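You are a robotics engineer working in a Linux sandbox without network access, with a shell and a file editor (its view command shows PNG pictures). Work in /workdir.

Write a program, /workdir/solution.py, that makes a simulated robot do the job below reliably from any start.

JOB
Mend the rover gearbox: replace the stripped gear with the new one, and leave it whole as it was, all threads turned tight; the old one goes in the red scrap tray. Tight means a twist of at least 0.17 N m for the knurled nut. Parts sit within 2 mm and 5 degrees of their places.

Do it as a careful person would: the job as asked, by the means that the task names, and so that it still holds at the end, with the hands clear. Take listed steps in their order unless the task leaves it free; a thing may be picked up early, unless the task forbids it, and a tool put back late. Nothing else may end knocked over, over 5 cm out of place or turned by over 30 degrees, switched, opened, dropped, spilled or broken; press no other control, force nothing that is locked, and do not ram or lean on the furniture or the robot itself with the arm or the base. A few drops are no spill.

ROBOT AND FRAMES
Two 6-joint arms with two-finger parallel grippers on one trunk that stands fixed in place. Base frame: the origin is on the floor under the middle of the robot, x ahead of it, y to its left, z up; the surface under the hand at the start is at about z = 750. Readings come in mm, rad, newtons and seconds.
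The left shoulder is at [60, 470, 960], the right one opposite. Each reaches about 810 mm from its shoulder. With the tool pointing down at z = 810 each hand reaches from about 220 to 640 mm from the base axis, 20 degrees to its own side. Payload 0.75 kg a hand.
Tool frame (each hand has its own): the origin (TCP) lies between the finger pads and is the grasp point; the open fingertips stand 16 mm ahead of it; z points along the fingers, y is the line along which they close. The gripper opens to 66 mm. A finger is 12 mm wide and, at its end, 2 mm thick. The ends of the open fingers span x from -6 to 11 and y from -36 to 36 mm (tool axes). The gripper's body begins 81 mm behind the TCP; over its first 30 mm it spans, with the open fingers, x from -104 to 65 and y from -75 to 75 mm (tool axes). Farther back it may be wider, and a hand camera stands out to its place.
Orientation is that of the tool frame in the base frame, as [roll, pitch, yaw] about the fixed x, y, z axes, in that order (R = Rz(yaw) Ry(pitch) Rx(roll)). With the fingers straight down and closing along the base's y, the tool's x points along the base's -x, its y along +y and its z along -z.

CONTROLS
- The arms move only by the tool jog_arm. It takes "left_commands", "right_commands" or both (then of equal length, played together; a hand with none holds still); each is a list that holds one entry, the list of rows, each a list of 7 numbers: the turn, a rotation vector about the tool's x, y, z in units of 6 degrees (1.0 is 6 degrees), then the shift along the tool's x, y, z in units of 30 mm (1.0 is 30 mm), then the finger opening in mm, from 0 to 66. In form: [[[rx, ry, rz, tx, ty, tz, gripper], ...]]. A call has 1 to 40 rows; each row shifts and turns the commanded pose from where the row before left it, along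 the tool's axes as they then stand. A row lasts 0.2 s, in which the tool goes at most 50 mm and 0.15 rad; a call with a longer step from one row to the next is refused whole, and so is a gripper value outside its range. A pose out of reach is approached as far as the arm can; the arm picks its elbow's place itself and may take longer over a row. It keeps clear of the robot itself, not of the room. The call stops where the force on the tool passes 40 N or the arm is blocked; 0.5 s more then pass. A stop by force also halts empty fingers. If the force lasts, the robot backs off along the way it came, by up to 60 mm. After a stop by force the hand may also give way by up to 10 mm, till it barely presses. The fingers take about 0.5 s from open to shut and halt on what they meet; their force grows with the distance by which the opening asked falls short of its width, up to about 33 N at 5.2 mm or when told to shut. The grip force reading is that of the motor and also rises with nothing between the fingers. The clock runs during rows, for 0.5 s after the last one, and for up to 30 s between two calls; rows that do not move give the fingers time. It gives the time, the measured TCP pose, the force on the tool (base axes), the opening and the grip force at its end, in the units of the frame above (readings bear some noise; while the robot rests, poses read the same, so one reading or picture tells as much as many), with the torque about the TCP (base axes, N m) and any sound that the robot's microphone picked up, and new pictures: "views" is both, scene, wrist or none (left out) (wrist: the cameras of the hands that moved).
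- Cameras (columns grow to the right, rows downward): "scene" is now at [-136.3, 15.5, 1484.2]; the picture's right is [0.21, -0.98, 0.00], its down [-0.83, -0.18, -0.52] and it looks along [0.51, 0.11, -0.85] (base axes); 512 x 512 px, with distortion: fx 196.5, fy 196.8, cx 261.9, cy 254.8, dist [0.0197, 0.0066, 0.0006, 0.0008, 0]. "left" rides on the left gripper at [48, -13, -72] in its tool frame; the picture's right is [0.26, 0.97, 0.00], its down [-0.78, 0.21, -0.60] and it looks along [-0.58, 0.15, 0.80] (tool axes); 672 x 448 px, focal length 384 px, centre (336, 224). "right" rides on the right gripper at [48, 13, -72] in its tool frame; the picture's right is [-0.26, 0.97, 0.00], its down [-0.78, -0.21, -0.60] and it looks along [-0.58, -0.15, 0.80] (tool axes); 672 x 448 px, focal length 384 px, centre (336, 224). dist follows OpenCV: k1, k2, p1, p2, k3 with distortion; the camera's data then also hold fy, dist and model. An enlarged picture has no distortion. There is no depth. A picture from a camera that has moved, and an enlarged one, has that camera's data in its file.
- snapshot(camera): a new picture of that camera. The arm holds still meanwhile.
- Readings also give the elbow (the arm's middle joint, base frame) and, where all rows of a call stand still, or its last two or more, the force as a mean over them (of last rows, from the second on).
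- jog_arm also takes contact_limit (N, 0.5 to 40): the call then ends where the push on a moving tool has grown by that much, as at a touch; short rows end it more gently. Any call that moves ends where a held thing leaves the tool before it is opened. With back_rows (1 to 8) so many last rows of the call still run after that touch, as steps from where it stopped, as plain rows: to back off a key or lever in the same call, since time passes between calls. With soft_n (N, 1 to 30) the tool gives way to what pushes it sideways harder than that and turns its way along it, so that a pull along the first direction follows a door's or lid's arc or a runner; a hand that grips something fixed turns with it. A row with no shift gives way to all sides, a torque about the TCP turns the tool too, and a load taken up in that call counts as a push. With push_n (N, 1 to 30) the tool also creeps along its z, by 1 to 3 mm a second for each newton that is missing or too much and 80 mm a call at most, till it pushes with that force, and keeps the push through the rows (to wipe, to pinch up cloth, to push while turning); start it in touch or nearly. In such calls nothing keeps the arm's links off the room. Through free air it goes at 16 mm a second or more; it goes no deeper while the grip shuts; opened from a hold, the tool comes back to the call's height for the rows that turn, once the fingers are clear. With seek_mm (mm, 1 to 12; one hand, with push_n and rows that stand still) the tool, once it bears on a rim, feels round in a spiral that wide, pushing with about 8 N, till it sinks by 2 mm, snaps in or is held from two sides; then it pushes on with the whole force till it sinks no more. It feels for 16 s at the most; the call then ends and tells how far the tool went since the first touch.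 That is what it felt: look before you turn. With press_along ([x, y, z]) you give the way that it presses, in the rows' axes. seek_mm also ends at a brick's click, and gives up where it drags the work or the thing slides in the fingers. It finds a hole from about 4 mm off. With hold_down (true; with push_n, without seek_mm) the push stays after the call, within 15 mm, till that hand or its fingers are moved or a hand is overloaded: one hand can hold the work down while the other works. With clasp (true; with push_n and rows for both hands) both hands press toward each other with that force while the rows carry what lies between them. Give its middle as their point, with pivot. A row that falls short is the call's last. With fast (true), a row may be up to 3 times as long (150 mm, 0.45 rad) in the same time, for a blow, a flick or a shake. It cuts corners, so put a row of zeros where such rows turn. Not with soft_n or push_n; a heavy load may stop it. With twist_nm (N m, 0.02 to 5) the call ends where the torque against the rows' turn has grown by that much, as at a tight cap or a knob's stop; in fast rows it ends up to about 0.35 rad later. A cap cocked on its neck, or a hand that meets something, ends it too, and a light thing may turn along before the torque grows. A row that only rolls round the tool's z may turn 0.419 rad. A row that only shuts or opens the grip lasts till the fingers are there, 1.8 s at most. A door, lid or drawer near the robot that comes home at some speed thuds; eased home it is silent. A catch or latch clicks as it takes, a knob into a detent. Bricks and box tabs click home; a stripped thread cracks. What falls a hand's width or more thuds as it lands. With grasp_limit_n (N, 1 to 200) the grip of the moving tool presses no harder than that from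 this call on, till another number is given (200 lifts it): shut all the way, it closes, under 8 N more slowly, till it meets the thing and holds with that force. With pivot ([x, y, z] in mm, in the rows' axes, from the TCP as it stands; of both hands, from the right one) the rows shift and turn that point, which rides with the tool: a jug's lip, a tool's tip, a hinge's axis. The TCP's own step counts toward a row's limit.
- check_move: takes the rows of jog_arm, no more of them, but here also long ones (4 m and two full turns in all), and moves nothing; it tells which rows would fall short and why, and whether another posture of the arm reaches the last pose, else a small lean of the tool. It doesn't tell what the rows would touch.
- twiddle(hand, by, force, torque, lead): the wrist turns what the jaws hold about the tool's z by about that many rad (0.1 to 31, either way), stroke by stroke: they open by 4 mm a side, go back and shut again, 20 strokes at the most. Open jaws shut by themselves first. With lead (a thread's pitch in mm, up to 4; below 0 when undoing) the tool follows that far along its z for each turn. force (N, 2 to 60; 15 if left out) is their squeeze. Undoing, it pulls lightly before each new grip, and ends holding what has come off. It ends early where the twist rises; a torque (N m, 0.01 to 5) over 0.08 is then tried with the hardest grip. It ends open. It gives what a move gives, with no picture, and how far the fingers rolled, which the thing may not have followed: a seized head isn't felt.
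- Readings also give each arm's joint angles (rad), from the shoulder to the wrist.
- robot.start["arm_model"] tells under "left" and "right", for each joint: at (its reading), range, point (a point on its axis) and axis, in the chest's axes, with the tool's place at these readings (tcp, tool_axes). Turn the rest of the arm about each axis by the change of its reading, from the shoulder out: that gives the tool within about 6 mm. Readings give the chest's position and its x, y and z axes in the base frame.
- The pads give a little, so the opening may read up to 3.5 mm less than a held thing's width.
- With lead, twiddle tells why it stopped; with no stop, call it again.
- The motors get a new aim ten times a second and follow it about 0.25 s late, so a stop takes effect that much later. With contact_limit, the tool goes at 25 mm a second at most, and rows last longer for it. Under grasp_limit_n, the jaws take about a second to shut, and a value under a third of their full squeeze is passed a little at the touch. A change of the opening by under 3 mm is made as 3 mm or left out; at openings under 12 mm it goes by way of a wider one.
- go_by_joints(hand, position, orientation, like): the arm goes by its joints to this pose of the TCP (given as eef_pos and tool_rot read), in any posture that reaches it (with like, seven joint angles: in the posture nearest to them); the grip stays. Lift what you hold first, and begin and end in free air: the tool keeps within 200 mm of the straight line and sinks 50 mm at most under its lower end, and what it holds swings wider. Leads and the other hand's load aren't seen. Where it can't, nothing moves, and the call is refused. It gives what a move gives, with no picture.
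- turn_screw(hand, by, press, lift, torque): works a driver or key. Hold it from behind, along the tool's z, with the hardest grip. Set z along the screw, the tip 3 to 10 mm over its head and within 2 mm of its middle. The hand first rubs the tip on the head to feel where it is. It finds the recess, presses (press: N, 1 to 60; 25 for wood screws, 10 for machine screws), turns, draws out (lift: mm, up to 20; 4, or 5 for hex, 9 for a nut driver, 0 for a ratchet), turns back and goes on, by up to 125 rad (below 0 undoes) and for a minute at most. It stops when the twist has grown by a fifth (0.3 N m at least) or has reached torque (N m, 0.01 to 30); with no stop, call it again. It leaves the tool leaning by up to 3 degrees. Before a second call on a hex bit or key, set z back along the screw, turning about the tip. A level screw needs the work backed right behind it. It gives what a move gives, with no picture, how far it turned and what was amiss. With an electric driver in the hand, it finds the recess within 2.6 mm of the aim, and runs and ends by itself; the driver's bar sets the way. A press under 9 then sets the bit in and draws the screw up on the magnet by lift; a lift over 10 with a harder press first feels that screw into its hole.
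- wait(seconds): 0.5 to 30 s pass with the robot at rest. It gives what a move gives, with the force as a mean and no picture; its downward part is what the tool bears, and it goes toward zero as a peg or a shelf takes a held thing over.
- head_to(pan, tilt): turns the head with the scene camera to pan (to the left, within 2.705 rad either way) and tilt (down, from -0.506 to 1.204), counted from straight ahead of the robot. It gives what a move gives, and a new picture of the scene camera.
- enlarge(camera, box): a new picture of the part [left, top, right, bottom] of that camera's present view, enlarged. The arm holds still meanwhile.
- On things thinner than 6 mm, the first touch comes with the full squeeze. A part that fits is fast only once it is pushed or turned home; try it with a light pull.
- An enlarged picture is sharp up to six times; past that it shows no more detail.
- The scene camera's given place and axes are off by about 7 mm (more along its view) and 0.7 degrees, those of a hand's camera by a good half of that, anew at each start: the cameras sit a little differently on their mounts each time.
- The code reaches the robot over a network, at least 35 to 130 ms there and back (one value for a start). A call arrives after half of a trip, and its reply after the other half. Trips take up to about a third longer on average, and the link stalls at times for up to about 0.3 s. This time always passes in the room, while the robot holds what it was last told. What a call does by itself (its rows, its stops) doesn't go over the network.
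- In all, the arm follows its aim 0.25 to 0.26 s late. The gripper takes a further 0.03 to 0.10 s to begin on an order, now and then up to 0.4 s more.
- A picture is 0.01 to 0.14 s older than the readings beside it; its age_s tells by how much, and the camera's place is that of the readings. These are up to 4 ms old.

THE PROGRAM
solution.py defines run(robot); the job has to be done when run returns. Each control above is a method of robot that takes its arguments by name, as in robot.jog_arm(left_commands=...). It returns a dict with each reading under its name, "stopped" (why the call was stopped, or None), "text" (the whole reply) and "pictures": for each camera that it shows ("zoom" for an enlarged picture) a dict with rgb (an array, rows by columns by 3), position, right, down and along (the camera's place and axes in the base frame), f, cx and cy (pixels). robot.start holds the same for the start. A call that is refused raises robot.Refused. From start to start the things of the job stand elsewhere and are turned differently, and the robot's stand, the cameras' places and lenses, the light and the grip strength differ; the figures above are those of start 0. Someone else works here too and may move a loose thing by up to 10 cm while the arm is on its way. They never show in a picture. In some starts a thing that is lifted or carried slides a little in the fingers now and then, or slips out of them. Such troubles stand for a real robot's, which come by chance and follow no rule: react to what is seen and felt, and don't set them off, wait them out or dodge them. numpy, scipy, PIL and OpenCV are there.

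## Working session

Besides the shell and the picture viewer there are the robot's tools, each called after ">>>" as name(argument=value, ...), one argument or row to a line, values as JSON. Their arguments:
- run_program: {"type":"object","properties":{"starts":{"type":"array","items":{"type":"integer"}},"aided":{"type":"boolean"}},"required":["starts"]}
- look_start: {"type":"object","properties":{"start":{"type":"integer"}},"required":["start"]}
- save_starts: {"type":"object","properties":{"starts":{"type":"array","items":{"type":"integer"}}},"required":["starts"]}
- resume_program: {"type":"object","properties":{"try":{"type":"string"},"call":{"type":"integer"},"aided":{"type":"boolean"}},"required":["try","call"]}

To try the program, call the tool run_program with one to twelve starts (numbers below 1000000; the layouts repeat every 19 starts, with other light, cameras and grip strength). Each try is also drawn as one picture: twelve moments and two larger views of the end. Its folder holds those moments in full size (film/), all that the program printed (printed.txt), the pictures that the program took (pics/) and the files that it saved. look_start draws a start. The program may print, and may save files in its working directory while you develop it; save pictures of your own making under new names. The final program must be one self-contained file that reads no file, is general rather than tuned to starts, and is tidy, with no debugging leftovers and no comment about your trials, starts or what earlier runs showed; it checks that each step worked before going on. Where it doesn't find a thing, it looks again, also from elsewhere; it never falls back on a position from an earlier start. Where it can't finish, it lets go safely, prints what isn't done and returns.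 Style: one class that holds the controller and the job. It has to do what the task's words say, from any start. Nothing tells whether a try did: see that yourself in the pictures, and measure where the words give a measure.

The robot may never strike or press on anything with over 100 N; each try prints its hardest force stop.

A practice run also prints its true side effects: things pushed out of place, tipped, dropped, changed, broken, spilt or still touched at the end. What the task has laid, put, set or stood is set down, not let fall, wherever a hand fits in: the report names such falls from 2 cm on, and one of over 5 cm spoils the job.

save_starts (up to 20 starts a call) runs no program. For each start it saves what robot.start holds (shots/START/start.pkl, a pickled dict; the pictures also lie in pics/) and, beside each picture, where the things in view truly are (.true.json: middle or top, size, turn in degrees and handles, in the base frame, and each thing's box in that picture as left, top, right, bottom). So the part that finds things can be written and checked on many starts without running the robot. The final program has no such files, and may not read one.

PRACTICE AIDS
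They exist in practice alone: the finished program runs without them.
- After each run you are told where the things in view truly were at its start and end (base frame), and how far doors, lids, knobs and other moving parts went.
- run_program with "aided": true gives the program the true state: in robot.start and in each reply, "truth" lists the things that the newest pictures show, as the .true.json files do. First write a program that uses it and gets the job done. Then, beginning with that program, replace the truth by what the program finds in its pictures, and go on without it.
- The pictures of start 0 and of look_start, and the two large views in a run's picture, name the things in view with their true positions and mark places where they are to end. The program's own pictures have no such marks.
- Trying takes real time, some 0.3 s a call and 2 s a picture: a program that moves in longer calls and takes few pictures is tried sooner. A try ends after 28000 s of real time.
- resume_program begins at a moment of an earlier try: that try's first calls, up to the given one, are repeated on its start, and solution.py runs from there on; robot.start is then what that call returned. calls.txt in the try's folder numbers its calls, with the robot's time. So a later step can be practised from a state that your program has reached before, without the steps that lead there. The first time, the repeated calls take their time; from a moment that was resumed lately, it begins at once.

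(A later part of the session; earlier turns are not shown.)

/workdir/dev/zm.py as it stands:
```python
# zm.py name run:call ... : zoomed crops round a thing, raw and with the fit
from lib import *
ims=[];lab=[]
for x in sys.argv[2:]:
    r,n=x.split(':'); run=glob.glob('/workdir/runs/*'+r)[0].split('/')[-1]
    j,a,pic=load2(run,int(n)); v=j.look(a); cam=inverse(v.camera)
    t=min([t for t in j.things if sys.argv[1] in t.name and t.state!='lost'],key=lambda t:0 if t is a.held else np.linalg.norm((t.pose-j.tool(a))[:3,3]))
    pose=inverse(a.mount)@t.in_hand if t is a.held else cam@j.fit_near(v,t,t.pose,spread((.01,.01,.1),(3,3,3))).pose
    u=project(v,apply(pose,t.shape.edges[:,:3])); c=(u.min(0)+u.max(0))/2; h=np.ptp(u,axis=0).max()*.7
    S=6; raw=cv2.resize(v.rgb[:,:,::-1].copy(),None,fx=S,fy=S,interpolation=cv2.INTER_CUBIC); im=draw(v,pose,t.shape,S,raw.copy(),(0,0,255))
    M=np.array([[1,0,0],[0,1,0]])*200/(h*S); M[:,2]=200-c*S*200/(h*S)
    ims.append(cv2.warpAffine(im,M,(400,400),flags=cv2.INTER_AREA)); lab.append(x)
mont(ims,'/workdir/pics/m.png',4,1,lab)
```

>>> run_program(
  starts=[74,47,49,50,51,52,54,56,58,60,61,62],
  aided=true,
)

```text
start 74: the program ran to its end; ended at 817 s after 435 calls; force stops 0; side effects: none; picture: runs/019_start74/film.png
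truly, at the start (base frame, mm): double gear middle [370.0, 10.0, 827.0], turned -90.0 degrees; new gear middle [231.0, 14.0, 767.0], turned 154.0 degrees; gearbox cover middle [370.0, -5.0, 844.0], turned -90.0 degrees; knurled nut middle [370.0, 67.0, 856.0], turned -90.0 degrees; knurled nut middle [370.0, -77.0, 856.0], turned -90.0 degrees; stripped gear middle [372.0, -25.0, 844.0], turned -90.0 degrees; red scrap tray top [361.0, -239.0, 754.0], turned -86.0 degrees; red jumper lead middle [411.0, 196.0, 752.0]; leaflet middle [612.0, -30.0, 883.0], turned -91.0 degrees; scrap tray middle [361.0, -239.0, 765.0], turned -86.0 degrees; black jumper lead middle [355.0, 440.0, 752.0]
truly, at the end (base frame, mm): double gear middle [370.0, 10.0, 827.0], turned -88.0 degrees; new gear middle [370.0, -24.0, 844.0], turned 89.0 degrees; gearbox cover middle [370.0, -5.0, 844.0], turned -90.0 degrees; knurled nut middle [370.0, 67.0, 856.0], turned 5.0 degrees; knurled nut middle [370.0, -77.0, 856.0], turned 41.0 degrees; stripped gear middle [367.0, -237.0, 771.0], turned -138.0 degrees; red scrap tray top [361.0, -239.0, 754.0], turned -86.0 degrees; black jumper lead middle [355.0, 440.0, 752.0]; scrap tray middle [361.0, -239.0, 765.0], turned -86.0 degrees; red jumper lead middle [411.0, 196.0, 752.0]
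Trying again: the old gear slipped from the fingers.
Trying again: the new gear is not where it was.
Trying again: the left nut slipped from the fingers.
The gearbox is mended, and the old gear is in the scrap tray.

start 47: the program ran to its end; ended at 818 s after 438 calls; force stops 0; side effects: none; picture: runs/019_start47/film.png
truly, at the start (base frame, mm): double gear middle [470.0, 210.0, 827.0], turned -90.0 degrees; new gear middle [357.0, 139.0, 767.0], turned -179.0 degrees; gearbox cover middle [470.0, 195.0, 844.0], turned -90.0 degrees; knurled nut middle [470.0, 267.0, 856.0], turned -90.0 degrees; knurled nut middle [470.0, 123.0, 856.0], turned -90.0 degrees; stripped gear middle [472.0, 175.0, 844.0], turned -90.0 degrees; red scrap tray top [470.0, -7.0, 754.0], turned -108.0 degrees; scrap tray middle [470.0, -7.0, 765.0], turned -108.0 degrees
truly, at the end (base frame, mm): double gear middle [470.0, 210.0, 827.0], turned -90.0 degrees; new gear middle [470.0, 176.0, 844.0], turned -45.0 degrees; gearbox cover middle [471.0, 195.0, 844.0], turned -90.0 degrees; knurled nut middle [470.0, 267.0, 856.0], turned 73.0 degrees; knurled nut middle [470.0, 123.0, 856.0], turned 44.0 degrees; stripped gear middle [475.0, -12.0, 771.0], turned -116.0 degrees; red scrap tray top [470.0, -7.0, 754.0], turned -108.0 degrees; red jumper lead middle [511.0, 396.0, 752.0]; black jumper lead middle [455.0, 640.0, 752.0]
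Trying again: the cover slipped from the fingers.
The gearbox is mended, and the old gear is in the scrap tray.

start 49: the program ran to its end; ended at 753 s after 386 calls; force stops 0; side effects: none; picture: runs/019_start49/film.png
truly, at the start (base frame, mm): double gear middle [420.0, 110.0, 827.0], turned -90.0 degrees; new gear middle [329.0, 54.0, 767.0], turned -94.0 degrees; gearbox cover middle [420.0, 95.0, 844.0], turned -90.0 degrees; knurled nut middle [420.0, 167.0, 856.0], turned -90.0 degrees; knurled nut middle [420.0, 23.0, 856.0], turned -90.0 degrees; stripped gear middle [422.0, 75.0, 844.0], turned -90.0 degrees; red scrap tray top [457.0, -97.0, 754.0], turned -90.0 degrees; red jumper lead middle [461.0, 296.0, 752.0]; scrap tray middle [457.0, -97.0, 765.0], turned -90.0 degrees; leaflet middle [631.0, 124.0, 883.0], turned -89.0 degrees; black jumper lead middle [405.0, 540.0, 752.0]
truly, at the end (base frame, mm): double gear middle [420.0, 110.0, 827.0], turned -90.0 degrees; new gear middle [420.0, 76.0, 844.0], turned -119.0 degrees; gearbox cover middle [421.0, 95.0, 844.0], turned -90.0 degrees; knurled nut middle [420.0, 167.0, 856.0], turned 83.0 degrees; knurled nut middle [420.0, 23.0, 856.0], turned 60.0 degrees; stripped gear middle [466.0, -92.0, 771.0], turned -143.0 degrees; red scrap tray top [457.0, -97.0, 754.0], turned -90.0 degrees; black jumper lead middle [405.0, 540.0, 752.0]; red jumper lead middle [461.0, 296.0, 752.0]; scrap tray middle [457.0, -97.0, 765.0], turned -90.0 degrees
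The gearbox is mended, and the old gear is in the scrap tray.

start 50: the program ran to its end; ended at 737 s after 394 calls; force stops 0; side effects: none; picture: runs/019_start50/film.png
truly, at the start (base frame, mm): double gear middle [420.0, 60.0, 827.0], turned -90.0 degrees; new gear middle [378.0, 190.0, 767.0], turned -101.0 degrees; gearbox cover middle [420.0, 45.0, 844.0], turned -90.0 degrees; knurled nut middle [420.0, 117.0, 856.0], turned -90.0 degrees; knurled nut middle [420.0, -27.0, 856.0], turned -90.0 degrees; stripped gear middle [422.0, 25.0, 844.0], turned -90.0 degrees; red scrap tray top [405.0, -168.0, 754.0], turned -58.0 degrees; scrap tray middle [405.0, -168.0, 765.0], turned -58.0 degrees; red jumper lead middle [461.0, 247.0, 752.0]; leaflet middle [637.0, -17.0, 883.0], turned -85.0 degrees
truly, at the end (base frame, mm): double gear middle [420.0, 60.0, 827.0], turned -90.0 degrees; new gear middle [420.0, 25.0, 844.0], turned -120.0 degrees; gearbox cover middle [421.0, 45.0, 844.0], turned -90.0 degrees; knurled nut middle [420.0, 117.0, 856.0], turned 79.0 degrees; knurled nut middle [420.0, -27.0, 856.0], turned 45.0 degrees; stripped gear middle [408.0, -169.0, 771.0], turned -97.0 degrees; red scrap tray top [405.0, -168.0, 754.0], turned -58.0 degrees; black jumper lead middle [405.0, 490.0, 752.0]; red jumper lead middle [461.0, 247.0, 752.0]; scrap tray middle [405.0, -168.0, 765.0], turned -58.0 degrees
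Trying again: the cover slipped from the fingers.
The gearbox is mended, and the old gear is in the scrap tray.

start 51: the program ran to its end; ended at 713 s after 372 calls; force stops 0; side effects: none; picture: runs/019_start51/film.png
truly, at the start (base frame, mm): double gear middle [420.0, 110.0, 827.0], turned -90.0 degrees; new gear middle [298.0, 51.0, 767.0], turned -118.0 degrees; gearbox cover middle [420.0, 95.0, 844.0], turned -90.0 degrees; knurled nut middle [420.0, 167.0, 856.0], turned -90.0 degrees; knurled nut middle [420.0, 23.0, 856.0], turned -90.0 degrees; stripped gear middle [422.0, 75.0, 844.0], turned -90.0 degrees; red scrap tray top [365.0, -110.0, 754.0], turned 132.0 degrees; scrap tray middle [365.0, -110.0, 765.0], turned 132.0 degrees; red jumper lead middle [461.0, 296.0, 752.0]; leaflet middle [620.0, 20.0, 883.0], turned -91.0 degrees; black jumper lead middle [405.0, 540.0, 752.0]
truly, at the end (base frame, mm): double gear middle [420.0, 110.0, 827.0], turned -90.0 degrees; new gear middle [420.0, 76.0, 844.0], turned 1.0 degrees; gearbox cover middle [419.0, 95.0, 844.0], turned -90.0 degrees; knurled nut middle [420.0, 167.0, 856.0], turned 93.0 degrees; knurled nut middle [420.0, 23.0, 856.0], turned 63.0 degrees; stripped gear middle [368.0, -108.0, 771.0], turned -85.0 degrees; red scrap tray top [365.0, -110.0, 754.0], turned 132.0 degrees; black jumper lead middle [405.0, 540.0, 752.0]; red jumper lead middle [461.0, 296.0, 752.0]; scrap tray middle [365.0, -110.0, 765.0], turned 132.0 degrees
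Trying again: the left nut is not where it was.
The gearbox is mended, and the old gear is in the scrap tray.

start 52: the program ran to its end; ended at 2053 s after 1057 calls; force stops 0; side effects: none; picture: runs/019_start52/film.png
truly, at the start (base frame, mm): double gear middle [420.0, 110.0, 827.0], turned -90.0 degrees; new gear middle [342.0, 138.0, 767.0], turned -127.0 degrees; gearbox cover middle [420.0, 95.0, 844.0], turned -90.0 degrees; knurled nut middle [420.0, 167.0, 856.0], turned -90.0 degrees; knurled nut middle [420.0, 23.0, 856.0], turned -90.0 degrees; stripped gear middle [422.0, 75.0, 844.0], turned -90.0 degrees; red scrap tray top [361.0, -67.0, 754.0], turned 134.0 degrees; scrap tray middle [361.0, -67.0, 765.0], turned 134.0 degrees; red jumper lead middle [461.0, 296.0, 752.0]; leaflet middle [622.0, 77.0, 883.0], turned -93.0 degrees; black jumper lead middle [405.0, 540.0, 752.0]
truly, at the end (base frame, mm): 
Trying again: the left nut slipped from the fingers.
Trying again: the old gear has turned in the fingers.
Trying again: the new gear has been moved.
Trying again: the thread of the left nut does not catch.
Trying again: the thread of the left nut does not catch.
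Trying again: the thread of the left nut does not catch.
Trying again: the thread of the left nut does not catch.
Trying again: the thread of the left nut does not catch.
Trying again: the thread of the left nut does not catch.
Trying again: the thread of the left nut does not catch.
Trying again: the thread of the left nut does not catch.
Stopped, because the left nut could not be handled. Not done: tightening the left nut, tightening the right nut, checking the tray.

start 54: the program ran to its end; ended at 793 s after 405 calls; force stops 0; side effects: none; picture: runs/019_start54/film.png
truly, at the start (base frame, mm): double gear middle [420.0, 110.0, 827.0], turned -90.0 degrees; new gear middle [308.0, 124.0, 767.0], turned -109.0 degrees; gearbox cover middle [420.0, 95.0, 844.0], turned -90.0 degrees; knurled nut middle [420.0, 167.0, 856.0], turned -90.0 degrees; knurled nut middle [420.0, 23.0, 856.0], turned -90.0 degrees; stripped gear middle [422.0, 75.0, 844.0], turned -90.0 degrees; red scrap tray top [372.0, -114.0, 754.0], turned -111.0 degrees; scrap tray middle [372.0, -114.0, 765.0], turned -111.0 degrees; leaflet middle [626.0, 86.0, 883.0], turned -88.0 degrees; red jumper lead middle [461.0, 297.0, 752.0]
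truly, at the end (base frame, mm): double gear middle [420.0, 110.0, 827.0], turned -90.0 degrees; new gear middle [420.0, 75.0, 844.0], turned 15.0 degrees; gearbox cover middle [421.0, 94.0, 844.0], turned -90.0 degrees; knurled nut middle [420.0, 167.0, 856.0], turned 55.0 degrees; knurled nut middle [420.0, 23.0, 856.0], turned 78.0 degrees; stripped gear middle [375.0, -113.0, 771.0], turned -88.0 degrees; red scrap tray top [372.0, -114.0, 754.0], turned -111.0 degrees; black jumper lead middle [405.0, 540.0, 752.0]; red jumper lead middle [461.0, 297.0, 752.0]; scrap tray middle [372.0, -114.0, 765.0], turned -111.0 degrees
Trying again: the old gear has turned in the fingers.
The gearbox is mended, and the old gear is in the scrap tray.

start 56: the program ran to its end; ended at 666 s after 338 calls; force stops 0; side effects: none; picture: runs/019_start56/film.png
truly, at the start (base frame, mm): double gear middle [470.0, 60.0, 827.0], turned -90.0 degrees; new gear middle [373.0, -178.0, 767.0], turned 75.0 degrees; gearbox cover middle [470.0, 45.0, 844.0], turned -90.0 degrees; knurled nut middle [470.0, 117.0, 856.0], turned -90.0 degrees; knurled nut middle [470.0, -27.0, 856.0], turned -90.0 degrees; stripped gear middle [472.0, 25.0, 844.0], turned -90.0 degrees; red scrap tray top [497.0, -153.0, 754.0], turned -86.0 degrees; scrap tray middle [497.0, -153.0, 765.0], turned -86.0 degrees; red jumper lead middle [511.0, 247.0, 752.0]; leaflet middle [687.0, -26.0, 883.0], turned -92.0 degrees
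truly, at the end (base frame, mm): double gear middle [470.0, 60.0, 827.0], turned -90.0 degrees; new gear middle [470.0, 25.0, 844.0], turned 90.0 degrees; gearbox cover middle [471.0, 45.0, 844.0], turned -90.0 degrees; knurled nut middle [279.0, 23.0, 757.0], turned 51.0 degrees; knurled nut middle [382.0, -89.0, 757.0], turned 74.0 degrees; stripped gear middle [496.0, -154.0, 771.0], turned -124.0 degrees; red scrap tray top [497.0, -153.0, 754.0], turned -86.0 degrees; black jumper lead middle [455.0, 490.0, 752.0]; red jumper lead middle [511.0, 247.0, 752.0]; scrap tray middle [497.0, -153.0, 765.0], turned -86.0 degrees
Trying again: the cover slipped from the fingers.
Trying again: the cover has turned in the fingers.
Trying again: the left nut has been moved.
Trying again: the left nut is not where it was.
Trying again: the left nut is not where it was.
Stopped, because the left nut was not found. Not done: tightening the left nut, tightening the right nut, checking the tray.

start 58: the program ran to its end; ended at 850 s after 428 calls; force stops 1, the hardest at 40 N; side effects: none; picture: runs/019_start58/film.png
truly, at the start (base frame, mm): double gear middle [370.0, 60.0, 827.0], turned -90.0 degrees; new gear middle [222.0, -113.0, 767.0], turned -33.0 degrees; gearbox cover middle [370.0, 45.0, 844.0], turned -90.0 degrees; knurled nut middle [370.0, 117.0, 856.0], turned -90.0 degrees; knurled nut middle [370.0, -27.0, 856.0], turned -90.0 degrees; stripped gear middle [372.0, 25.0, 844.0], turned -90.0 degrees; red scrap tray top [354.0, -150.0, 754.0], turned -86.0 degrees; scrap tray middle [354.0, -150.0, 765.0], turned -86.0 degrees; red jumper lead middle [411.0, 247.0, 752.0]; leaflet middle [603.0, 142.0, 883.0], turned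 -89.0 degrees
truly, at the end (base frame, mm): double gear middle [370.0, 60.0, 827.0], turned -90.0 degrees; new gear middle [370.0, 25.0, 844.0], turned 74.0 degrees; gearbox cover middle [371.0, 44.0, 844.0], turned -90.0 degrees; knurled nut middle [370.0, 117.0, 856.0], turned 0.0 degrees; knurled nut middle [370.0, -27.0, 856.0], turned 46.0 degrees; stripped gear middle [357.0, -150.0, 771.0], turned 41.0 degrees; red scrap tray top [354.0, -150.0, 754.0], turned -86.0 degrees; black jumper lead middle [355.0, 490.0, 752.0]; red jumper lead middle [411.0, 247.0, 752.0]; scrap tray middle [354.0, -150.0, 765.0], turned -86.0 degrees
Trying again: the new gear has been moved.
The gearbox is mended, and the old gear is in the scrap tray.

start 60: the program ran to its end; ended at 774 s after 413 calls; force stops 0; side effects: none; picture: runs/019_start60/film.png
truly, at the start (base frame, mm): double gear middle [420.0, 110.0, 827.0], turned -90.0 degrees; new gear middle [329.0, 107.0, 767.0], turned -88.0 degrees; gearbox cover middle [420.0, 95.0, 844.0], turned -90.0 degrees; knurled nut middle [420.0, 167.0, 856.0], turned -90.0 degrees; knurled nut middle [420.0, 23.0, 856.0], turned -90.0 degrees; stripped gear middle [422.0, 75.0, 844.0], turned -90.0 degrees; red scrap tray top [458.0, -130.0, 754.0], turned -173.0 degrees; red jumper lead middle [461.0, 297.0, 752.0]; scrap tray middle [458.0, -130.0, 765.0], turned -173.0 degrees; leaflet middle [665.0, 102.0, 883.0], turned -93.0 degrees; black jumper lead middle [405.0, 540.0, 752.0]
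truly, at the end (base frame, mm): double gear middle [420.0, 110.0, 827.0], turned -90.0 degrees; new gear middle [420.0, 75.0, 844.0], turned -119.0 degrees; gearbox cover middle [420.0, 95.0, 844.0], turned -90.0 degrees; knurled nut middle [420.0, 167.0, 856.0], turned 84.0 degrees; knurled nut middle [420.0, 23.0, 856.0], turned 64.0 degrees; stripped gear middle [457.0, -130.0, 771.0], turned -136.0 degrees; red scrap tray top [458.0, -130.0, 754.0], turned -173.0 degrees; black jumper lead middle [405.0, 540.0, 752.0]; red jumper lead middle [461.0, 297.0, 752.0]; scrap tray middle [458.0, -130.0, 765.0], turned -173.0 degrees
The gearbox is mended, and the old gear is in the scrap tray.

start 61: the program ran to its end; ended at 366 s after 176 calls; force stops 0; side effects: none; picture: runs/019_start61/film.png
truly, at the start (base frame, mm): double gear middle [370.0, 60.0, 827.0], turned -90.0 degrees; new gear middle [281.0, 15.0, 767.0], turned -133.0 degrees; gearbox cover middle [370.0, 45.0, 844.0], turned -90.0 degrees; knurled nut middle [370.0, 117.0, 856.0], turned -90.0 degrees; knurled nut middle [370.0, -27.0, 856.0], turned -90.0 degrees; stripped gear middle [372.0, 25.0, 844.0], turned -90.0 degrees; red scrap tray top [339.0, -131.0, 754.0], turned -117.0 degrees; scrap tray middle [339.0, -131.0, 765.0], turned -117.0 degrees; red jumper lead middle [411.0, 247.0, 752.0]; leaflet middle [595.0, 129.0, 883.0], turned -88.0 degrees
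truly, at the end (base frame, mm): double gear middle [370.0, 60.0, 827.0], turned -90.0 degrees; new gear middle [281.0, 15.0, 767.0], turned -133.0 degrees; gearbox cover middle [278.0, 259.0, 755.0], turned -89.0 degrees; knurled nut middle [375.0, 366.0, 757.0], turned -121.0 degrees; knurled nut middle [266.0, 104.0, 757.0], turned 140.0 degrees; stripped gear middle [372.0, 25.0, 844.0], turned -90.0 degrees; red scrap tray top [339.0, -131.0, 754.0], turned -117.0 degrees; black jumper lead middle [355.0, 490.0, 752.0]; red jumper lead middle [411.0, 247.0, 752.0]; scrap tray middle [339.0, -131.0, 765.0], turned -117.0 degrees
Trying again: the old gear cannot be taken as planned.
Trying again: the old gear cannot be taken as planned.
Trying again: the old gear cannot be taken as planned.
Trying again: the old gear cannot be taken as planned.
Trying again: the old gear cannot be taken as planned.
Trying again: the old gear cannot be taken as planned.
Trying again: the old gear cannot be taken as planned.
Trying again: the old gear cannot be taken as planned.
Stopped, because the old gear could not be handled. Not done: putting the old gear in the tray, fitting the new gear, fitting the cover, tightening the left nut, tightening the right nut, checking the tray.

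start 62: the program ran to its end; ended at 836 s after 422 calls; force stops 0; side effects: none; picture: runs/019_start62/film.png
truly, at the start (base frame, mm): double gear middle [370.0, 60.0, 827.0], turned -90.0 degrees; new gear middle [296.0, 89.0, 767.0], turned 129.0 degrees; gearbox cover middle [370.0, 45.0, 844.0], turned -90.0 degrees; knurled nut middle [370.0, 117.0, 856.0], turned -90.0 degrees; knurled nut middle [370.0, -27.0, 856.0], turned -90.0 degrees; stripped gear middle [372.0, 25.0, 844.0], turned -90.0 degrees; red scrap tray top [266.0, -95.0, 754.0], turned -103.0 degrees; scrap tray middle [266.0, -95.0, 765.0], turned -103.0 degrees; leaflet middle [622.0, 11.0, 883.0], turned -92.0 degrees; red jumper lead middle [411.0, 246.0, 752.0]
truly, at the end (base frame, mm): double gear middle [370.0, 60.0, 827.0], turned -90.0 degrees; new gear middle [370.0, 25.0, 844.0], turned 74.0 degrees; gearbox cover middle [371.0, 44.0, 844.0], turned -90.0 degrees; knurled nut middle [370.0, 117.0, 856.0], turned -55.0 degrees; knurled nut middle [370.0, -27.0, 856.0], turned 167.0 degrees; stripped gear middle [265.0, -95.0, 771.0], turned 40.0 degrees; red scrap tray top [266.0, -95.0, 754.0], turned -103.0 degrees; black jumper lead middle [355.0, 490.0, 752.0]; red jumper lead middle [411.0, 246.0, 752.0]; scrap tray middle [266.0, -95.0, 765.0], turned -103.0 degrees
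The gearbox is mended, and the old gear is in the scrap tray.
```

```bash
cd /workdir && python3 dev/lg.py 019_start61 150 176 1 | cut -c1-150 | head -40; echo ======; python3 dev/lg.py 019_start56 270 340 1 | cut -c1-150
```

```text
150 hold cover OK 65 0.64 [5,0.04,10.24] tilt [0.4,0.1] T[-1,2,116],-90,0
## 150 set_down [left,[-92,214,0]]
152 hold cover OK 59 0.58 [5.04,0.03,10.25] tilt [0.4,-0] T[-94,212,39],-89,0
## -> lower -0.3
162 fit cover OK 81 0.76 [-92,213.8,-0.2] yaw 0.6 tilt [0.1,0] T[-92,214,0],-89,0
CHECK scrap_old_gear call 162 t 338.8
## 162 scrap [old gear]
## 162 find [scrap tray]
165 fit scrap tray OK 65 0.51 [-29.9,-177.5,-4.3] yaw 63 tilt [0.4,-0.2] T[-31,-176,0],-117,0
165 fit scrap tray OK 81 0.64 [-26.1,-178.7,-10.4] yaw 63.1 tilt [0.2,-0.2] T[-31,-176,0],-117,0
165 fit scrap tray OK 52 0.41 [-24.3,-186.3,-1.4] yaw 153.1 tilt [0.1,-0.1] T[-31,-176,0],-117,0
## -> (right,0) 0.1 s
## 165 take [right,old gear,[2.5,0,37]]
167 fit old gear OK 106 0.44 [0,-19.8,77.2] yaw 7.4 tilt [-0.1,-0.1] T[2,-20,76.5],-90,0
## raised take LookupError(the old gear cannot be taken as planned)
## raised scrap LookupError(the old gear cannot be taken as planned)
## 167 scrap [old gear]
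## 167 find [scrap tray]
170 fit scrap tray OK 64 0.51 [-29.9,-177.4,-4.3] yaw 63 tilt [0.4,-0.2] T[-31,-176,0],-117,0
170 fit scrap tray OK 81 0.64 [-26,-178.7,-10.5] yaw 63.1 tilt [0.2,-0.2] T[-31,-176,0],-117,0
170 fit scrap tray OK 54 0.43 [-30.6,-186.9,7.7] yaw 152.9 tilt [0.1,-0.1] T[-31,-176,0],-117,0
## -> (right,0) 0.1 s
## 170 take [right,old gear,[2.5,0,37]]
## raised take LookupError(the old gear cannot be taken as planned)
## raised scrap LookupError(the old gear cannot be taken as planned)
## 170 scrap [old gear]
## 170 find [scrap tray]
171 fit scrap tray OK 64 0.51 [-29.9,-177.4,-4.2] yaw 63.1 tilt [0.4,-0.2] T[-31,-176,0],-117,0
171 fit scrap tray OK 80 0.64 [-26,-178.7,-10.5] yaw 63.1 tilt [0.2,-0.2] T[-31,-176,0],-117,0
171 fit scrap tray OK 53 0.42 [-30.5,-187,7.5] yaw 152.9 tilt [0.1,-0.1] T[-31,-176,0],-117,0
## -> (right,0) 0 s
## 171 take [right,old gear,[2.5,0,37]]
## raised take LookupError(the old gear cannot be taken as planned)
## raised scrap LookupError(the old gear cannot be taken as planned)
## 171 scrap [old gear]
## 171 find [scrap tray]
172 fit scrap tray OK 65 0.51 [-29.9,-177.4,-4.3] yaw 63 tilt [0.4,-0.2] T[-31,-176,0],-117,0
172 fit scrap tray OK 81 0.64 [-26.1,-178.7,-10.5] yaw 63.1 tilt [0.2,-0.2] T[-31,-176,0],-117,0
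172 fit scrap tray OK 52 0.41 [-30,-187.2,6.5] yaw 152.9 tilt [0.1,-0.1] T[-31,-176,0],-117,0
## -> (right,0) 0 s
======
## -> lower 23.2
## 274 feel_for_hole [left]
275 STOP row 3 (left hand): it sank and bears again,or is held from two sides
## -> lower -0.5
## -> slide_home True
279 fit cover OK 60 0.63 [0.3,-0.3,90] yaw 0.1 tilt [-0.1,-0] T[1,0,89],-90,0
CHECK screw_on_left_nut call 279 t 519.5
## 279 screw_on [left nut]
## -> (left,0) 0.1 s
## 279 take [left,left nut,[3,0,20]]
281 fit left nut OK 31 0.34 [-188.7,-19.4,1.2] yaw 0 tilt [0.1,0] T[-191,-22,0],51,0 [-88,-134,0],74,0
## raised take LookupError(the left nut has been moved)
## raised screw_on LookupError(the left nut has been moved)
## 281 find [left nut]
284 fit left nut OK 25 0.38 [-190.6,-21,0.9] yaw 0 tilt [0,-0] T[-191,-22,0],51,0 [-88,-134,0],74,0
284 fit left nut OK 35 0.39 [45.5,-200.5,-3.9] yaw -0 tilt [-0,0] T[-191,-22,0],51,0 [-88,-134,0],74,0
284 fit left nut -- 12 0.53 [92.4,-14.6,5.6] yaw -0 tilt [0,-0]
286 fit left nut -- 18 0.2 [23.8,-93.2,0.6] yaw -0 tilt [0,-0]
289 fit left nut OK 23 0.3 [48.8,-198.8,0.1] yaw -0 tilt [0,0] T[-191,-22,0],51,0 [-88,-134,0],74,0
## 289 screw_on [left nut]
## -> None 0 s
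## 289 put_aside [left nut,]
## -> (right,0) 0.1 s
## -> None 0 s
## -> None 0 s
## -> None 0 s
## -> None 0 s
## -> None 0 s
## -> None 0 s
## -> None 0 s
## -> None 0 s
## -> None 0 s
## -> None 0 s
## -> None 0 s
## -> None 0 s
## -> None 0 s
## -> None 0 s
## -> None 0 s
## -> None 0 s
## -> None 0 s
## -> None 0 s
## -> None 0 s
## -> None 0 s
## -> (left,0) 0 s
## -> [-164,-110,0] 0.4 s
## 291 take [right,left nut,[3,0,20]]
## raised take LookupError(the left nut is not where it was)
## raised put_aside LookupError(the left nut is not where it was)
## raised screw_on LookupError(the left nut is not where it was)
## 293 find [left nut]
296 fit left nut OK 25 0.38 [-190.6,-21.1,0.9] yaw 0 tilt [0,-0] T[-191,-22,0],51,0 [-88,-134,0],74,0
296 fit left nut OK 34 0.37 [45.3,-200.8,-4] yaw 0 tilt [-0,0] T[-191,-22,0],51,0 [-88,-134,0],74,0
296 fit left nut -- 12 0.74 [92.4,-15,5.3] yaw -0 tilt [0,-0]
298 fit left nut -- 19 0.21 [43.5,-199.8,0.5] yaw 0 tilt [0,-0]
298 fit left nut -- 19 0.21 [24,-92.6,1] yaw 0 tilt [0,-0]
301 fit left nut -- 20 0.27 [48.2,-198.8,-0.2] yaw 0 tilt [0,0]
301 fit left nut -- 16 0.22 [46.4,-171.7,0.1] yaw -0 tilt [0.1,-0]
304 fit left nut -- 19 0.22 [-29.5,-92.3,-1.8] yaw -0 tilt [0,-0]
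307 fit left nut OK 23 0.31 [46.8,-205.4,7] yaw 0 tilt [0,-0] T[-191,-22,0],51,0 [-88,-134,0],74,0
## 307 screw_on [left nut]
## -> None 0 s
## 307 put_aside [left nut,]
## -> (right,0) 0.1 s
## -> None 0 s
## -> None 0 s
## -> None 0 s
## -> None 0 s
## -> None 0 s
## -> None 0 s
## -> None 0 s
## -> None 0 s
## -> None 0 s
## -> None 0 s
## -> None 0 s
## -> None 0 s
## -> None 0 s
## -> None 0 s
## -> None 0 s
## -> None 0 s
## -> None 0 s
## -> None 0 s
## -> None 0 s
## -> None 0 s
## -> None 0 s
## -> (left,0) 0 s
## -> [-164,-110,0] 0.4 s
## 309 take [right,left nut,[3,0,20]]
311 fit left nut -- 17 0.25 [-157.9,-44.3,2.4] yaw -0 tilt [-0,0]
## raised take LookupError(the left nut is not where it was)
## raised put_aside LookupError(the left nut is not where it was)
## raised screw_on LookupError(the left nut is not where it was)
## 311 find [left nut]
314 fit left nut OK 25 0.38 [-190.6,-21.2,0.9] yaw 0 tilt [0,-0] T[-191,-22,0],51,0 [-88,-134,0],74,0
314 fit left nut OK 34 0.38 [45.5,-200.6,-3.8] yaw -0 tilt [-0,0] T[-191,-22,0],51,0 [-88,-134,0],74,0
314 fit left nut -- 13 0.37 [93.7,-14.2,10.7] yaw -0 tilt [0,0]
316 fit left nut -- 18 0.21 [25.2,-92.1,0.4] yaw -0 tilt [0,-0]
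319 fit left nut -- 18 0.25 [49,-199.2,-0.1] yaw -0 tilt [0,-0]
319 fit left nut -- 15 0.23 [33.3,-65.1,80.2] yaw 0 tilt [0,0.1]
322 fit left nut -- 20 0.22 [-29.6,-92,-1.6] yaw -0 tilt [0,-0]
325 fit left nut -- 24 0.27 [44.5,-208.4,9.2] yaw 0 tilt [0,0]
328 fit left nut -- 23 0.25 [45.9,-198.2,1.3] yaw 0 tilt [0,-0]
328 fit left nut -- 23 0.25 [45.5,-198.2,1.8] yaw 0 tilt [0,-0]
328 fit left nut -- 7 0.9 [105,87.7,5.5] yaw 0 tilt [-0,-0]
334 fit left nut -- 21 0.24 [44.4,-199.6,1.6] yaw -0 tilt [-0,-0]
334 fit left nut -- 22 0.24 [13.3,-181.7,4.3] yaw 0 tilt [0,-0]
334 fit left nut -- 24 0.27 [-33.5,-94.2,-1.5] yaw -0 tilt [-0,-0]
## raised find RuntimeError(the left nut was not found)
## 337 withdraw []
END 665.7
```

```bash
cd /workdir && python3 dev/lg.py 019_start52 0 400 0 | cut -c1-150 | head -90
```

```text
## 5 get_bearings [right]
## 9 get_bearings [left]
## 14 find [scrap tray]
## 16 find [new gear]
CHECK take_off_left_nut call 19 t 37.6
## 19 put_aside [left nut]
## -> (left,0) 0 s
## -> [-92,202,0] 0 s
## -> [4,322,0] 0.1 s
## 21 unscrew [left,left nut]
## -> comes_off True
## 70 set_down [left,[4,322,0]]
73 STOP row 5 (left hand): the held thing left the tool
## raised approach LookupError(the left nut slipped from the fingers)
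## raised set_down LookupError(the left nut slipped from the fingers)
## raised put_aside LookupError(the left nut slipped from the fingers)
## 73 find [left nut]
76 fit left nut -- 9 0.92 [88.2,-8,4.4] yaw -0 tilt [0,-0]
76 fit left nut -- 24 0.27 [-36.6,86.1,-0] yaw -0 tilt [0,-0]
CHECK take_off_right_nut call 78 t 167.9
## 78 put_aside [right nut]
## -> (left,0) 0 s
## -> [-92,202,0] 0.1 s
## -> [-92,346,0] 0.1 s
## 80 unscrew [left,right nut]
## -> comes_off True
## 153 set_down [left,[-92,346,0]]
## -> lower -7.3
CHECK take_off_cover call 169 t 351.5
## 169 put_aside [cover]
## -> (left,0) 0 s
## -> [-128,190,0] 0.1 s
## 172 take [left,cover,[3.5,0,17.5]]
## 184 set_down [left,[-128,190,0]]
## -> lower -0.8
CHECK scrap_old_gear call 195 t 391.3
## 195 scrap [old gear]
## 195 find [scrap tray]
## -> (left,5.7) 0.1 s
## 198 take [left,old gear,[5.2,0,36.9]]
## 212 set_down [left,[-57.9,-164.7,1.2]]
## raised set_down LookupError(the old gear has turned in the fingers)
## raised scrap LookupError(the old gear has turned in the fingers)
## 214 put_aside [old gear]
## -> [-140,-74,0] 0.1 s
## 215 set_down [left,[-140,-74,0]]
## -> lower 1.5
## 225 scrap [old gear]
## 225 find [scrap tray]
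## -> (right,0) 0 s
## 228 take [right,old gear,[2.5,0,37]]
## 239 set_down [right,[-59.5,-161.4,4.6]]
## -> lower -1
CHECK put_in_new_gear call 250 t 476.7
## 250 put_in [new gear]
## -> (left,0) 0.1 s
## 250 take [left,new gear,[2.5,0,37]]
## raised take LookupError(the new gear has been moved)
## raised put_in LookupError(the new gear has been moved)
## 256 find [new gear]
259 fit new gear -- 45 0.21 [9.9,274.2,0.6] yaw -0.5 tilt [-0,0]
259 fit new gear -- 99 0.43 [-57.2,-162.7,1.1] yaw -0.7 tilt [-0.1,0]
261 fit new gear -- 41 0.2 [-130.2,70.9,-1.1] yaw 13.9 tilt [0.1,0.1]
261 fit new gear -- 17 0.46 [68,-2.1,5.9] yaw 0 tilt [0,0]
261 fit new gear -- 43 0.21 [-131,71,0.9] yaw -1 tilt [0.1,0]
## 261 put_in [new gear]
## -> (left,0) 0 s
## 261 take [left,new gear,[2.5,0,37]]
## -> lower -0.3
## -> slide_home True
CHECK put_in_cover call 294 t 553.8
## 294 put_in [cover]
## -> (left,0) 0 s
## 294 take [left,cover,[3.5,0,17.5]]
## -> lower 28.2
## 319 feel_for_hole [left]
321 STOP row 3 (left hand): the force on the tool changed by as much as was asked; the commanded pose now lies on the rows line,as far along as the to
## -> lower 22.8
## -> slide_home False
## -> lower 27
## 338 feel_for_hole [left]
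339 STOP row 3 (left hand): it sank and bears again,or is held from two sides
## -> lower 4.1
## -> lower 3.5
## -> lower 3.5
## -> lower 2.5
## -> slide_home True
CHECK screw_on_left_nut call 350 t 673.5
## 350 screw_on [left nut]
## -> (left,0) 0 s
```

```bash
cd /workdir && python3 dev/lg.py 019_start52 66 79 2 | cut -c1-170; echo ...;  python3 dev/lg.py 019_start52 344 400 1 | cut -c1-170
```

```text
66 jog15 l [-2.2,75.6,125.1] m[-1.9,4.2,-6.8] tilt [0.2,-0.2] roll -2.89 gap 23.2 F [-0.2,0.7,6] -0.07
67 jog4 l [-2.7,76.1,133.1] m[-5.8,4.9,-16.5] tilt [0.1,-0.2] roll -2.9 gap 23.2 F [1,0.3,-2.3] 0.03
68 jog4 l [-2.8,76.7,146.8] m[-5.1,4.8,-16] tilt [0.2,-0.1] roll -2.9 gap 23.2 F [0.5,0.1,-0.8] 0.01
## -> comes_off True
69 jog8 l [-0.4,74.4,151.9] m[-2.6,3.3,-11.2] tilt [0.6,-0.4] roll -0.02 gap 23.2 F [0.3,-0.6,-0.4] 0.05
70 hold left nut OK 47 0.66 [3.31,-0.01,11.29] tilt [-0.8,0.2] T[-3,77,131],-110,1
## 70 set_down [left,[4,322,0]]
71 jog13 l [1.9,314.9,58.2] m[-2.4,-3.9,-3.2] tilt [0.6,-1.7] roll 1.38 gap 23.2 F [1.4,-0.5,1.1] 0.03
72 hold left nut OK 45 0.63 [3.37,-0.01,11.37] tilt [-1.4,0.2] T[10,320,40],-156,2
73 STOP row 5 (left hand): the held thing left the tool
73 jog5 l [3,315.3,30.7] m[0,0,0] tilt [0.8,-2.2] roll 1.41 gap 0 F [1.1,-0.1,1.7] 0.01
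## raised approach LookupError(the left nut slipped from the fingers)
## raised set_down LookupError(the left nut slipped from the fingers)
## raised put_aside LookupError(the left nut slipped from the fingers)
## 73 find [left nut]
74 jog4 l [-2.4,317.8,160.7] m[-5.4,2.6,-14.3] tilt [-0.5,-2] roll 1.4 gap 0 F [0.3,0.1,-2.7] -0.05
75 jog15 l [-144.5,331.8,250.3] m[-0.5,3.8,-5.4] tilt [-0.7,2.6] roll -0.2 gap 65.9 F [2.8,-0.2,1.3] -0.05
76 fit left nut OK 37 0.41 [25.8,284.9,-3.2] yaw 0 tilt [-0,-0]
76 fit left nut -- 9 0.92 [88.2,-8,4.4] yaw -0 tilt [0,-0]
76 fit left nut OK 28 0.42 [22.4,-88.9,-2] yaw 0 tilt [0,0]
76 fit left nut -- 24 0.27 [-36.6,86.1,-0] yaw -0 tilt [0,-0]
77 jog5 l [-31.4,290.5,188] m[-9.7,7.3,-7] tilt [-0.1,0.4] roll -0.21 gap 65.9 F [-2.4,1.2,-1] 0.03
78 fit left nut OK 31 0.36 [16.2,285.9,-3.5] yaw 0 tilt [0,0]
CHECK take_off_right_nut call 78 t 167.9
## 78 put_aside [right nut]
79 jog5 l [-142.6,327.1,249.5] m[1.5,-0.8,-6.2] tilt [-0.9,2.6] roll -0.21 gap 65.9 F [2.1,-1.2,0.8] -0.01
...
## -> lower 3.5
## -> lower 2.5
## -> slide_home True
350 fit cover OK 69 0.67 [-0.2,0.4,90.2] yaw 0.1 tilt [0.2,-0.6]
CHECK screw_on_left_nut call 350 t 673.5
## 350 screw_on [left nut]
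## -> (left,0) 0 s
## 350 take [left,left nut,[3,0,20]]
352 fit left nut OK 31 0.35 [23.7,286.3,-6.3] yaw 0 tilt [-0,-0]
352 fit left nut -- 21 0.23 [24.5,113.7,-0.4] yaw -0 tilt [-0,0]
355 fit left nut OK 45 0.5 [23.4,285,-6.3] yaw 0 tilt [0,-0.1]
360 hold left nut OK 28 0.39 [3.6,-0.29,9.07] tilt [-0.6,0.2] T[26,285,21],-132,177 [-86,346,0],-78,0
## 360 start_thread [left,left nut]
362 hold left nut OK 33 0.45 [3.69,-0.19,9] tilt [-0.8,-0.1] T[1,79,137],85,178 [-86,346,0],-78,0
365 hold left nut OK 34 0.48 [3.74,-0.16,8.95] tilt [-1,-0.3] T[1,72,117],85,178 [-86,346,0],-78,0
## -> lower -2.4
## -> comes_off True
379 hold left nut OK 38 0.52 [3.76,-0.14,8.94] tilt [-1,-0.5] T[-1,73,134],85,178 [-86,346,0],-78,0
382 hold left nut OK 38 0.53 [3.73,-0.11,9] tilt [-1,-0.6] T[0,72,113],85,178 [-86,346,0],-78,0
## -> lower -1.3
## -> comes_off True
393 hold left nut OK 39 0.56 [3.67,-0.05,9.05] tilt [-1,-0.7] T[-1,73,136],85,178 [-86,346,0],-78,0
395 hold left nut OK 38 0.55 [3.67,-0.05,9.06] tilt [-0.9,-0.7] T[1,71,117],85,178 [-86,346,0],-78,0
```

View /workdir/runs/019_start52/film.png

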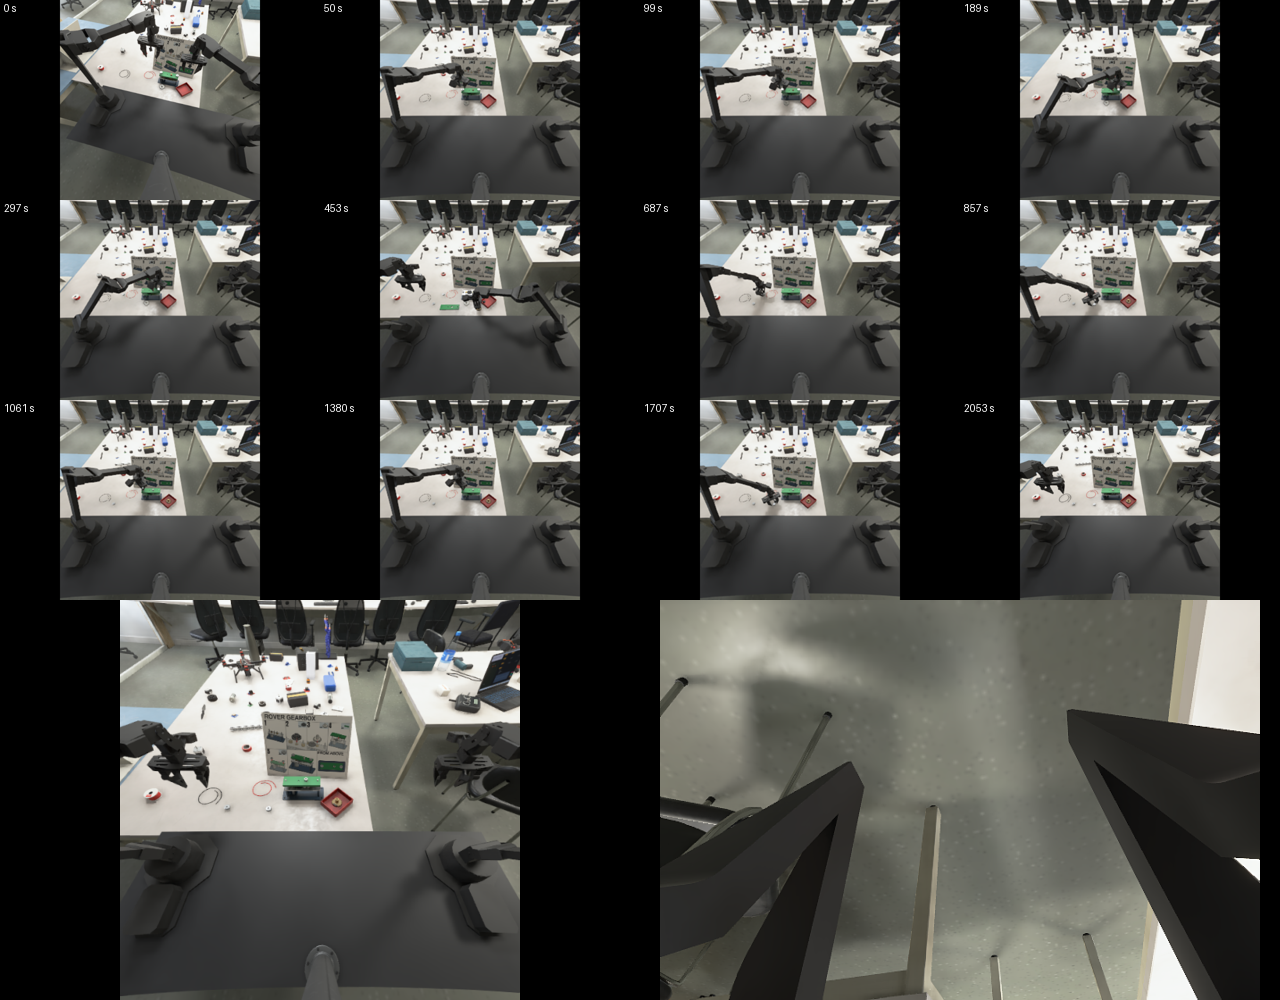

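```bash
cd /workdir && for r in runs/019_* runs/018_* runs/017_*; do r=$(basename $r); for n in $(grep -E "left the tool" runs/$r/log.txt | cut -d' ' -f1); do echo "== $r $n"; python3 dev/lg.py $r $((n-2)) $((n+12)) 2 | grep -E "^($((n-1))|$n) jog|HEARD|fit .*OK|hold" | cut -c1-140 | sed -E 's/ m\[[^]]*\]//; s/ roll.* gap/ gap/; s/ F .*//' | head -7; done; done
```

```text
== 019_start47 243
242 hold cover OK 67 0.65 [2.89,0.05,9.9] tilt [-0.4,0.2] T[-113,155,20],-90,0
243 HEARD thud
243 jog11 l [-58.6,76.1,169.5] tilt [-0.2,-0.9] gap 0
246 fit cover OK 104 0.52 [-93.3,142.2,-5.8] yaw 1.6 tilt [0.4,-0.1] T[-97,139,0],-89,0
246 fit cover OK 86 0.43 [-93.3,142.1,-5.6] yaw -178.4 tilt [0.4,-0.1] T[-97,139,0],-89,0
248 fit cover OK 84 0.46 [-97.8,139.1,-0.9] yaw 1.5 tilt [-0.1,0.2] T[-97,139,0],-89,0
248 fit cover OK 84 0.46 [-97.8,139.1,-0.9] yaw 1.5 tilt [-0.1,0.2] T[-97,139,0],-89,0
== 019_start50 216
215 jog3 l [-138.5,147.3,17.8] tilt [0.5,-0.4] gap 51.1
216 jog4 l [-137.7,145.6,39.5] tilt [0.6,-0.7] gap 0
219 fit cover OK 94 0.47 [-136.6,151.9,-3.8] yaw 1.9 tilt [0.3,-0.1] T[-139,151,0],-88,0
219 fit cover OK 75 0.38 [-136.4,152,-3.8] yaw -178.1 tilt [0.3,-0.1] T[-139,151,0],-88,0
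221 fit cover OK 100 0.55 [-139.5,150.5,0.4] yaw 1.8 tilt [0,0.2] T[-139,151,0],-88,0
221 fit cover OK 100 0.55 [-139.5,150.5,0.4] yaw 1.8 tilt [0,0.2] T[-139,151,0],-88,0
221 fit cover OK 76 0.42 [-139.6,150.4,0.5] yaw -178.2 tilt [0,0.1] T[-139,151,0],-88,0
== 019_start52 73
72 hold left nut OK 45 0.63 [3.37,-0.01,11.37] tilt [-1.4,0.2] T[10,320,40],-156,2
73 jog5 l [3,315.3,30.7] tilt [0.8,-2.2] gap 0
76 fit left nut OK 37 0.41 [25.8,284.9,-3.2] yaw 0 tilt [-0,-0]
76 fit left nut OK 28 0.42 [22.4,-88.9,-2] yaw 0 tilt [0,0]
78 fit left nut OK 31 0.36 [16.2,285.9,-3.5] yaw 0 tilt [0,0]
82 fit right nut OK 62 0.69 [0.3,-72.5,98.3] yaw -0 tilt [0.3,-0.5]
== 019_start56 162
161 hold cover OK 69 0.68 [3.65,-0.02,9.27] tilt [-6.2,-0] T[0,0,116],-90,0
162 jog11 l [-70,90.3,163.1] tilt [-0.4,-5.8] gap 0
165 fit cover OK 113 0.56 [-144,8.4,-3.2] yaw 19.8 tilt [0.3,0.2] T[-146,8,0],-70,0
165 fit cover OK 92 0.46 [-144,8.4,-3.1] yaw -160.1 tilt [0.3,0.2] T[-146,8,0],-70,0
167 fit cover OK 73 0.43 [-146.8,7.6,-0.7] yaw 19.7 tilt [-0.1,0.2] T[-146,8,0],-70,0
167 fit cover OK 74 0.44 [-146.5,7.8,-1.3] yaw 19.8 tilt [0,0] T[-146,8,0],-70,0
167 fit cover OK 73 0.43 [-144.3,10.2,-7.9] yaw -160.2 tilt [-0,0] T[-146,8,0],-70,0
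== 019_start74 179
178 hold old gear OK 69 0.51 [0.58,-0.28,10.12] tilt [0.3,-0] T[0,-21,101.5],-90,1
179 HEARD thud
179 jog10 r [-9.2,-231.4,119.7] tilt [-0.3,0.1] gap 0
182 fit old gear OK 99 0.44 [-5.1,-231.5,0.9] yaw -3.8 tilt [-0,-0] T[-6,-232,3.5],-147,0
184 fit old gear OK 97 0.4 [-7.7,-230.9,2.9] yaw -3.8 tilt [-0.1,-0.1] T[-6,-232,3.5],-147,0
186 fit scrap tray OK 83 0.66 [-7.3,-233.8,-3.3] yaw 94.3 tilt [0.3,-0.2] T[-9,-234,0],-86,0
188 fit old gear OK 145 0.6 [-9.2,-231.3,2.2] yaw -3.9 tilt [0.1,0.2] T[-6,-232,3.5],-147,0
== 019_start74 279
278 hold left nut OK 34 0.53 [2.73,0.06,9.65] tilt [0.1,0.1] T[6,323,21],-115,1 [-90,-123,0],39,0
279 HEARD thud
279 jog35 l [0.6,317.7,166.9] tilt [-1.1,0.8] gap 0
282 fit left nut OK 37 0.41 [-1.7,327.4,-0.3] yaw 0 tilt [0,0] T[-2,327,0],-117,0 [-90,-123,0],39,0
284 fit left nut OK 35 0.38 [-2.3,328.7,-1.6] yaw -0 tilt [0,0] T[-2,327,0],-117,0 [-90,-123,0],39,0
286 fit left nut OK 41 0.46 [-1.3,327.1,-2] yaw -0 tilt [-0,0] T[-2,327,0],-117,0 [-90,-123,0],39,0
289 fit left nut OK 45 0.5 [-1.9,327.3,-2] yaw 0 tilt [0.1,0] T[-2,327,0],-117,0 [-90,-123,0],39,0
== 018_start53 132
130 hold right nut OK 31 0.46 [3.72,-0.18,7.73] tilt [6.1,1.9] T[-87,312,0],-79,0 [-4,-66,131],-89,11
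131 jog16 l [-2.7,304.5,56.5] tilt [0.9,5.5] gap 8.8
132 jog4 l [-3.4,304.6,55.2] tilt [0.8,5.5] gap 0
134 fit right nut OK 33 0.37 [-0.8,308.7,-0] yaw 0 tilt [0,0] T[-87,312,0],-79,0 [-1,309,0],-123,0
134 fit right nut OK 32 0.36 [-62.1,-36.6,5.7] yaw -0 tilt [0,-0] T[-87,312,0],-79,0 [-1,309,0],-123,0
136 fit right nut OK 47 0.52 [-3.7,309.6,-2] yaw -0 tilt [0,0] T[-87,312,0],-79,0 [-1,309,0],-123,0
140 fit cover OK 72 0.72 [0,0.3,89.3] yaw 0 tilt [-0,-0.2] T[0,0,89],-90,0
== 017_start40 413
412 jog1 r [5.4,-82.1,114] tilt [3.2,1.9] gap 19.7
413 jog70 r [17.6,-88.7,113.6] tilt [4.2,2.2] gap 0
421 fit right nut OK 41 0.82 [0.2,-71.8,102.3] yaw -0 tilt [0.1,-0] T[0,-72,101],126,0
425 fit right nut OK 28 0.56 [0.5,-72.7,101.3] yaw -0 tilt [0.6,-0.3] T[0,-72,101],126,0
```

```bash
cd /workdir/dev && export OMP_NUM_THREADS=1 OPENBLAS_NUM_THREADS=1 && rm -f ../pics/m.png && python3 zm.py "left nut" 019_start52:78 019_start52:352 019_start52:355 019_start52:360 019_start52:365 019_start74:284 019_start74:286 019_start74:289 && ls -la ../pics/m.png
```

```text
-rw-r--r-- 1 agent agent 1150499 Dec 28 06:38 ../pics/m.png
```

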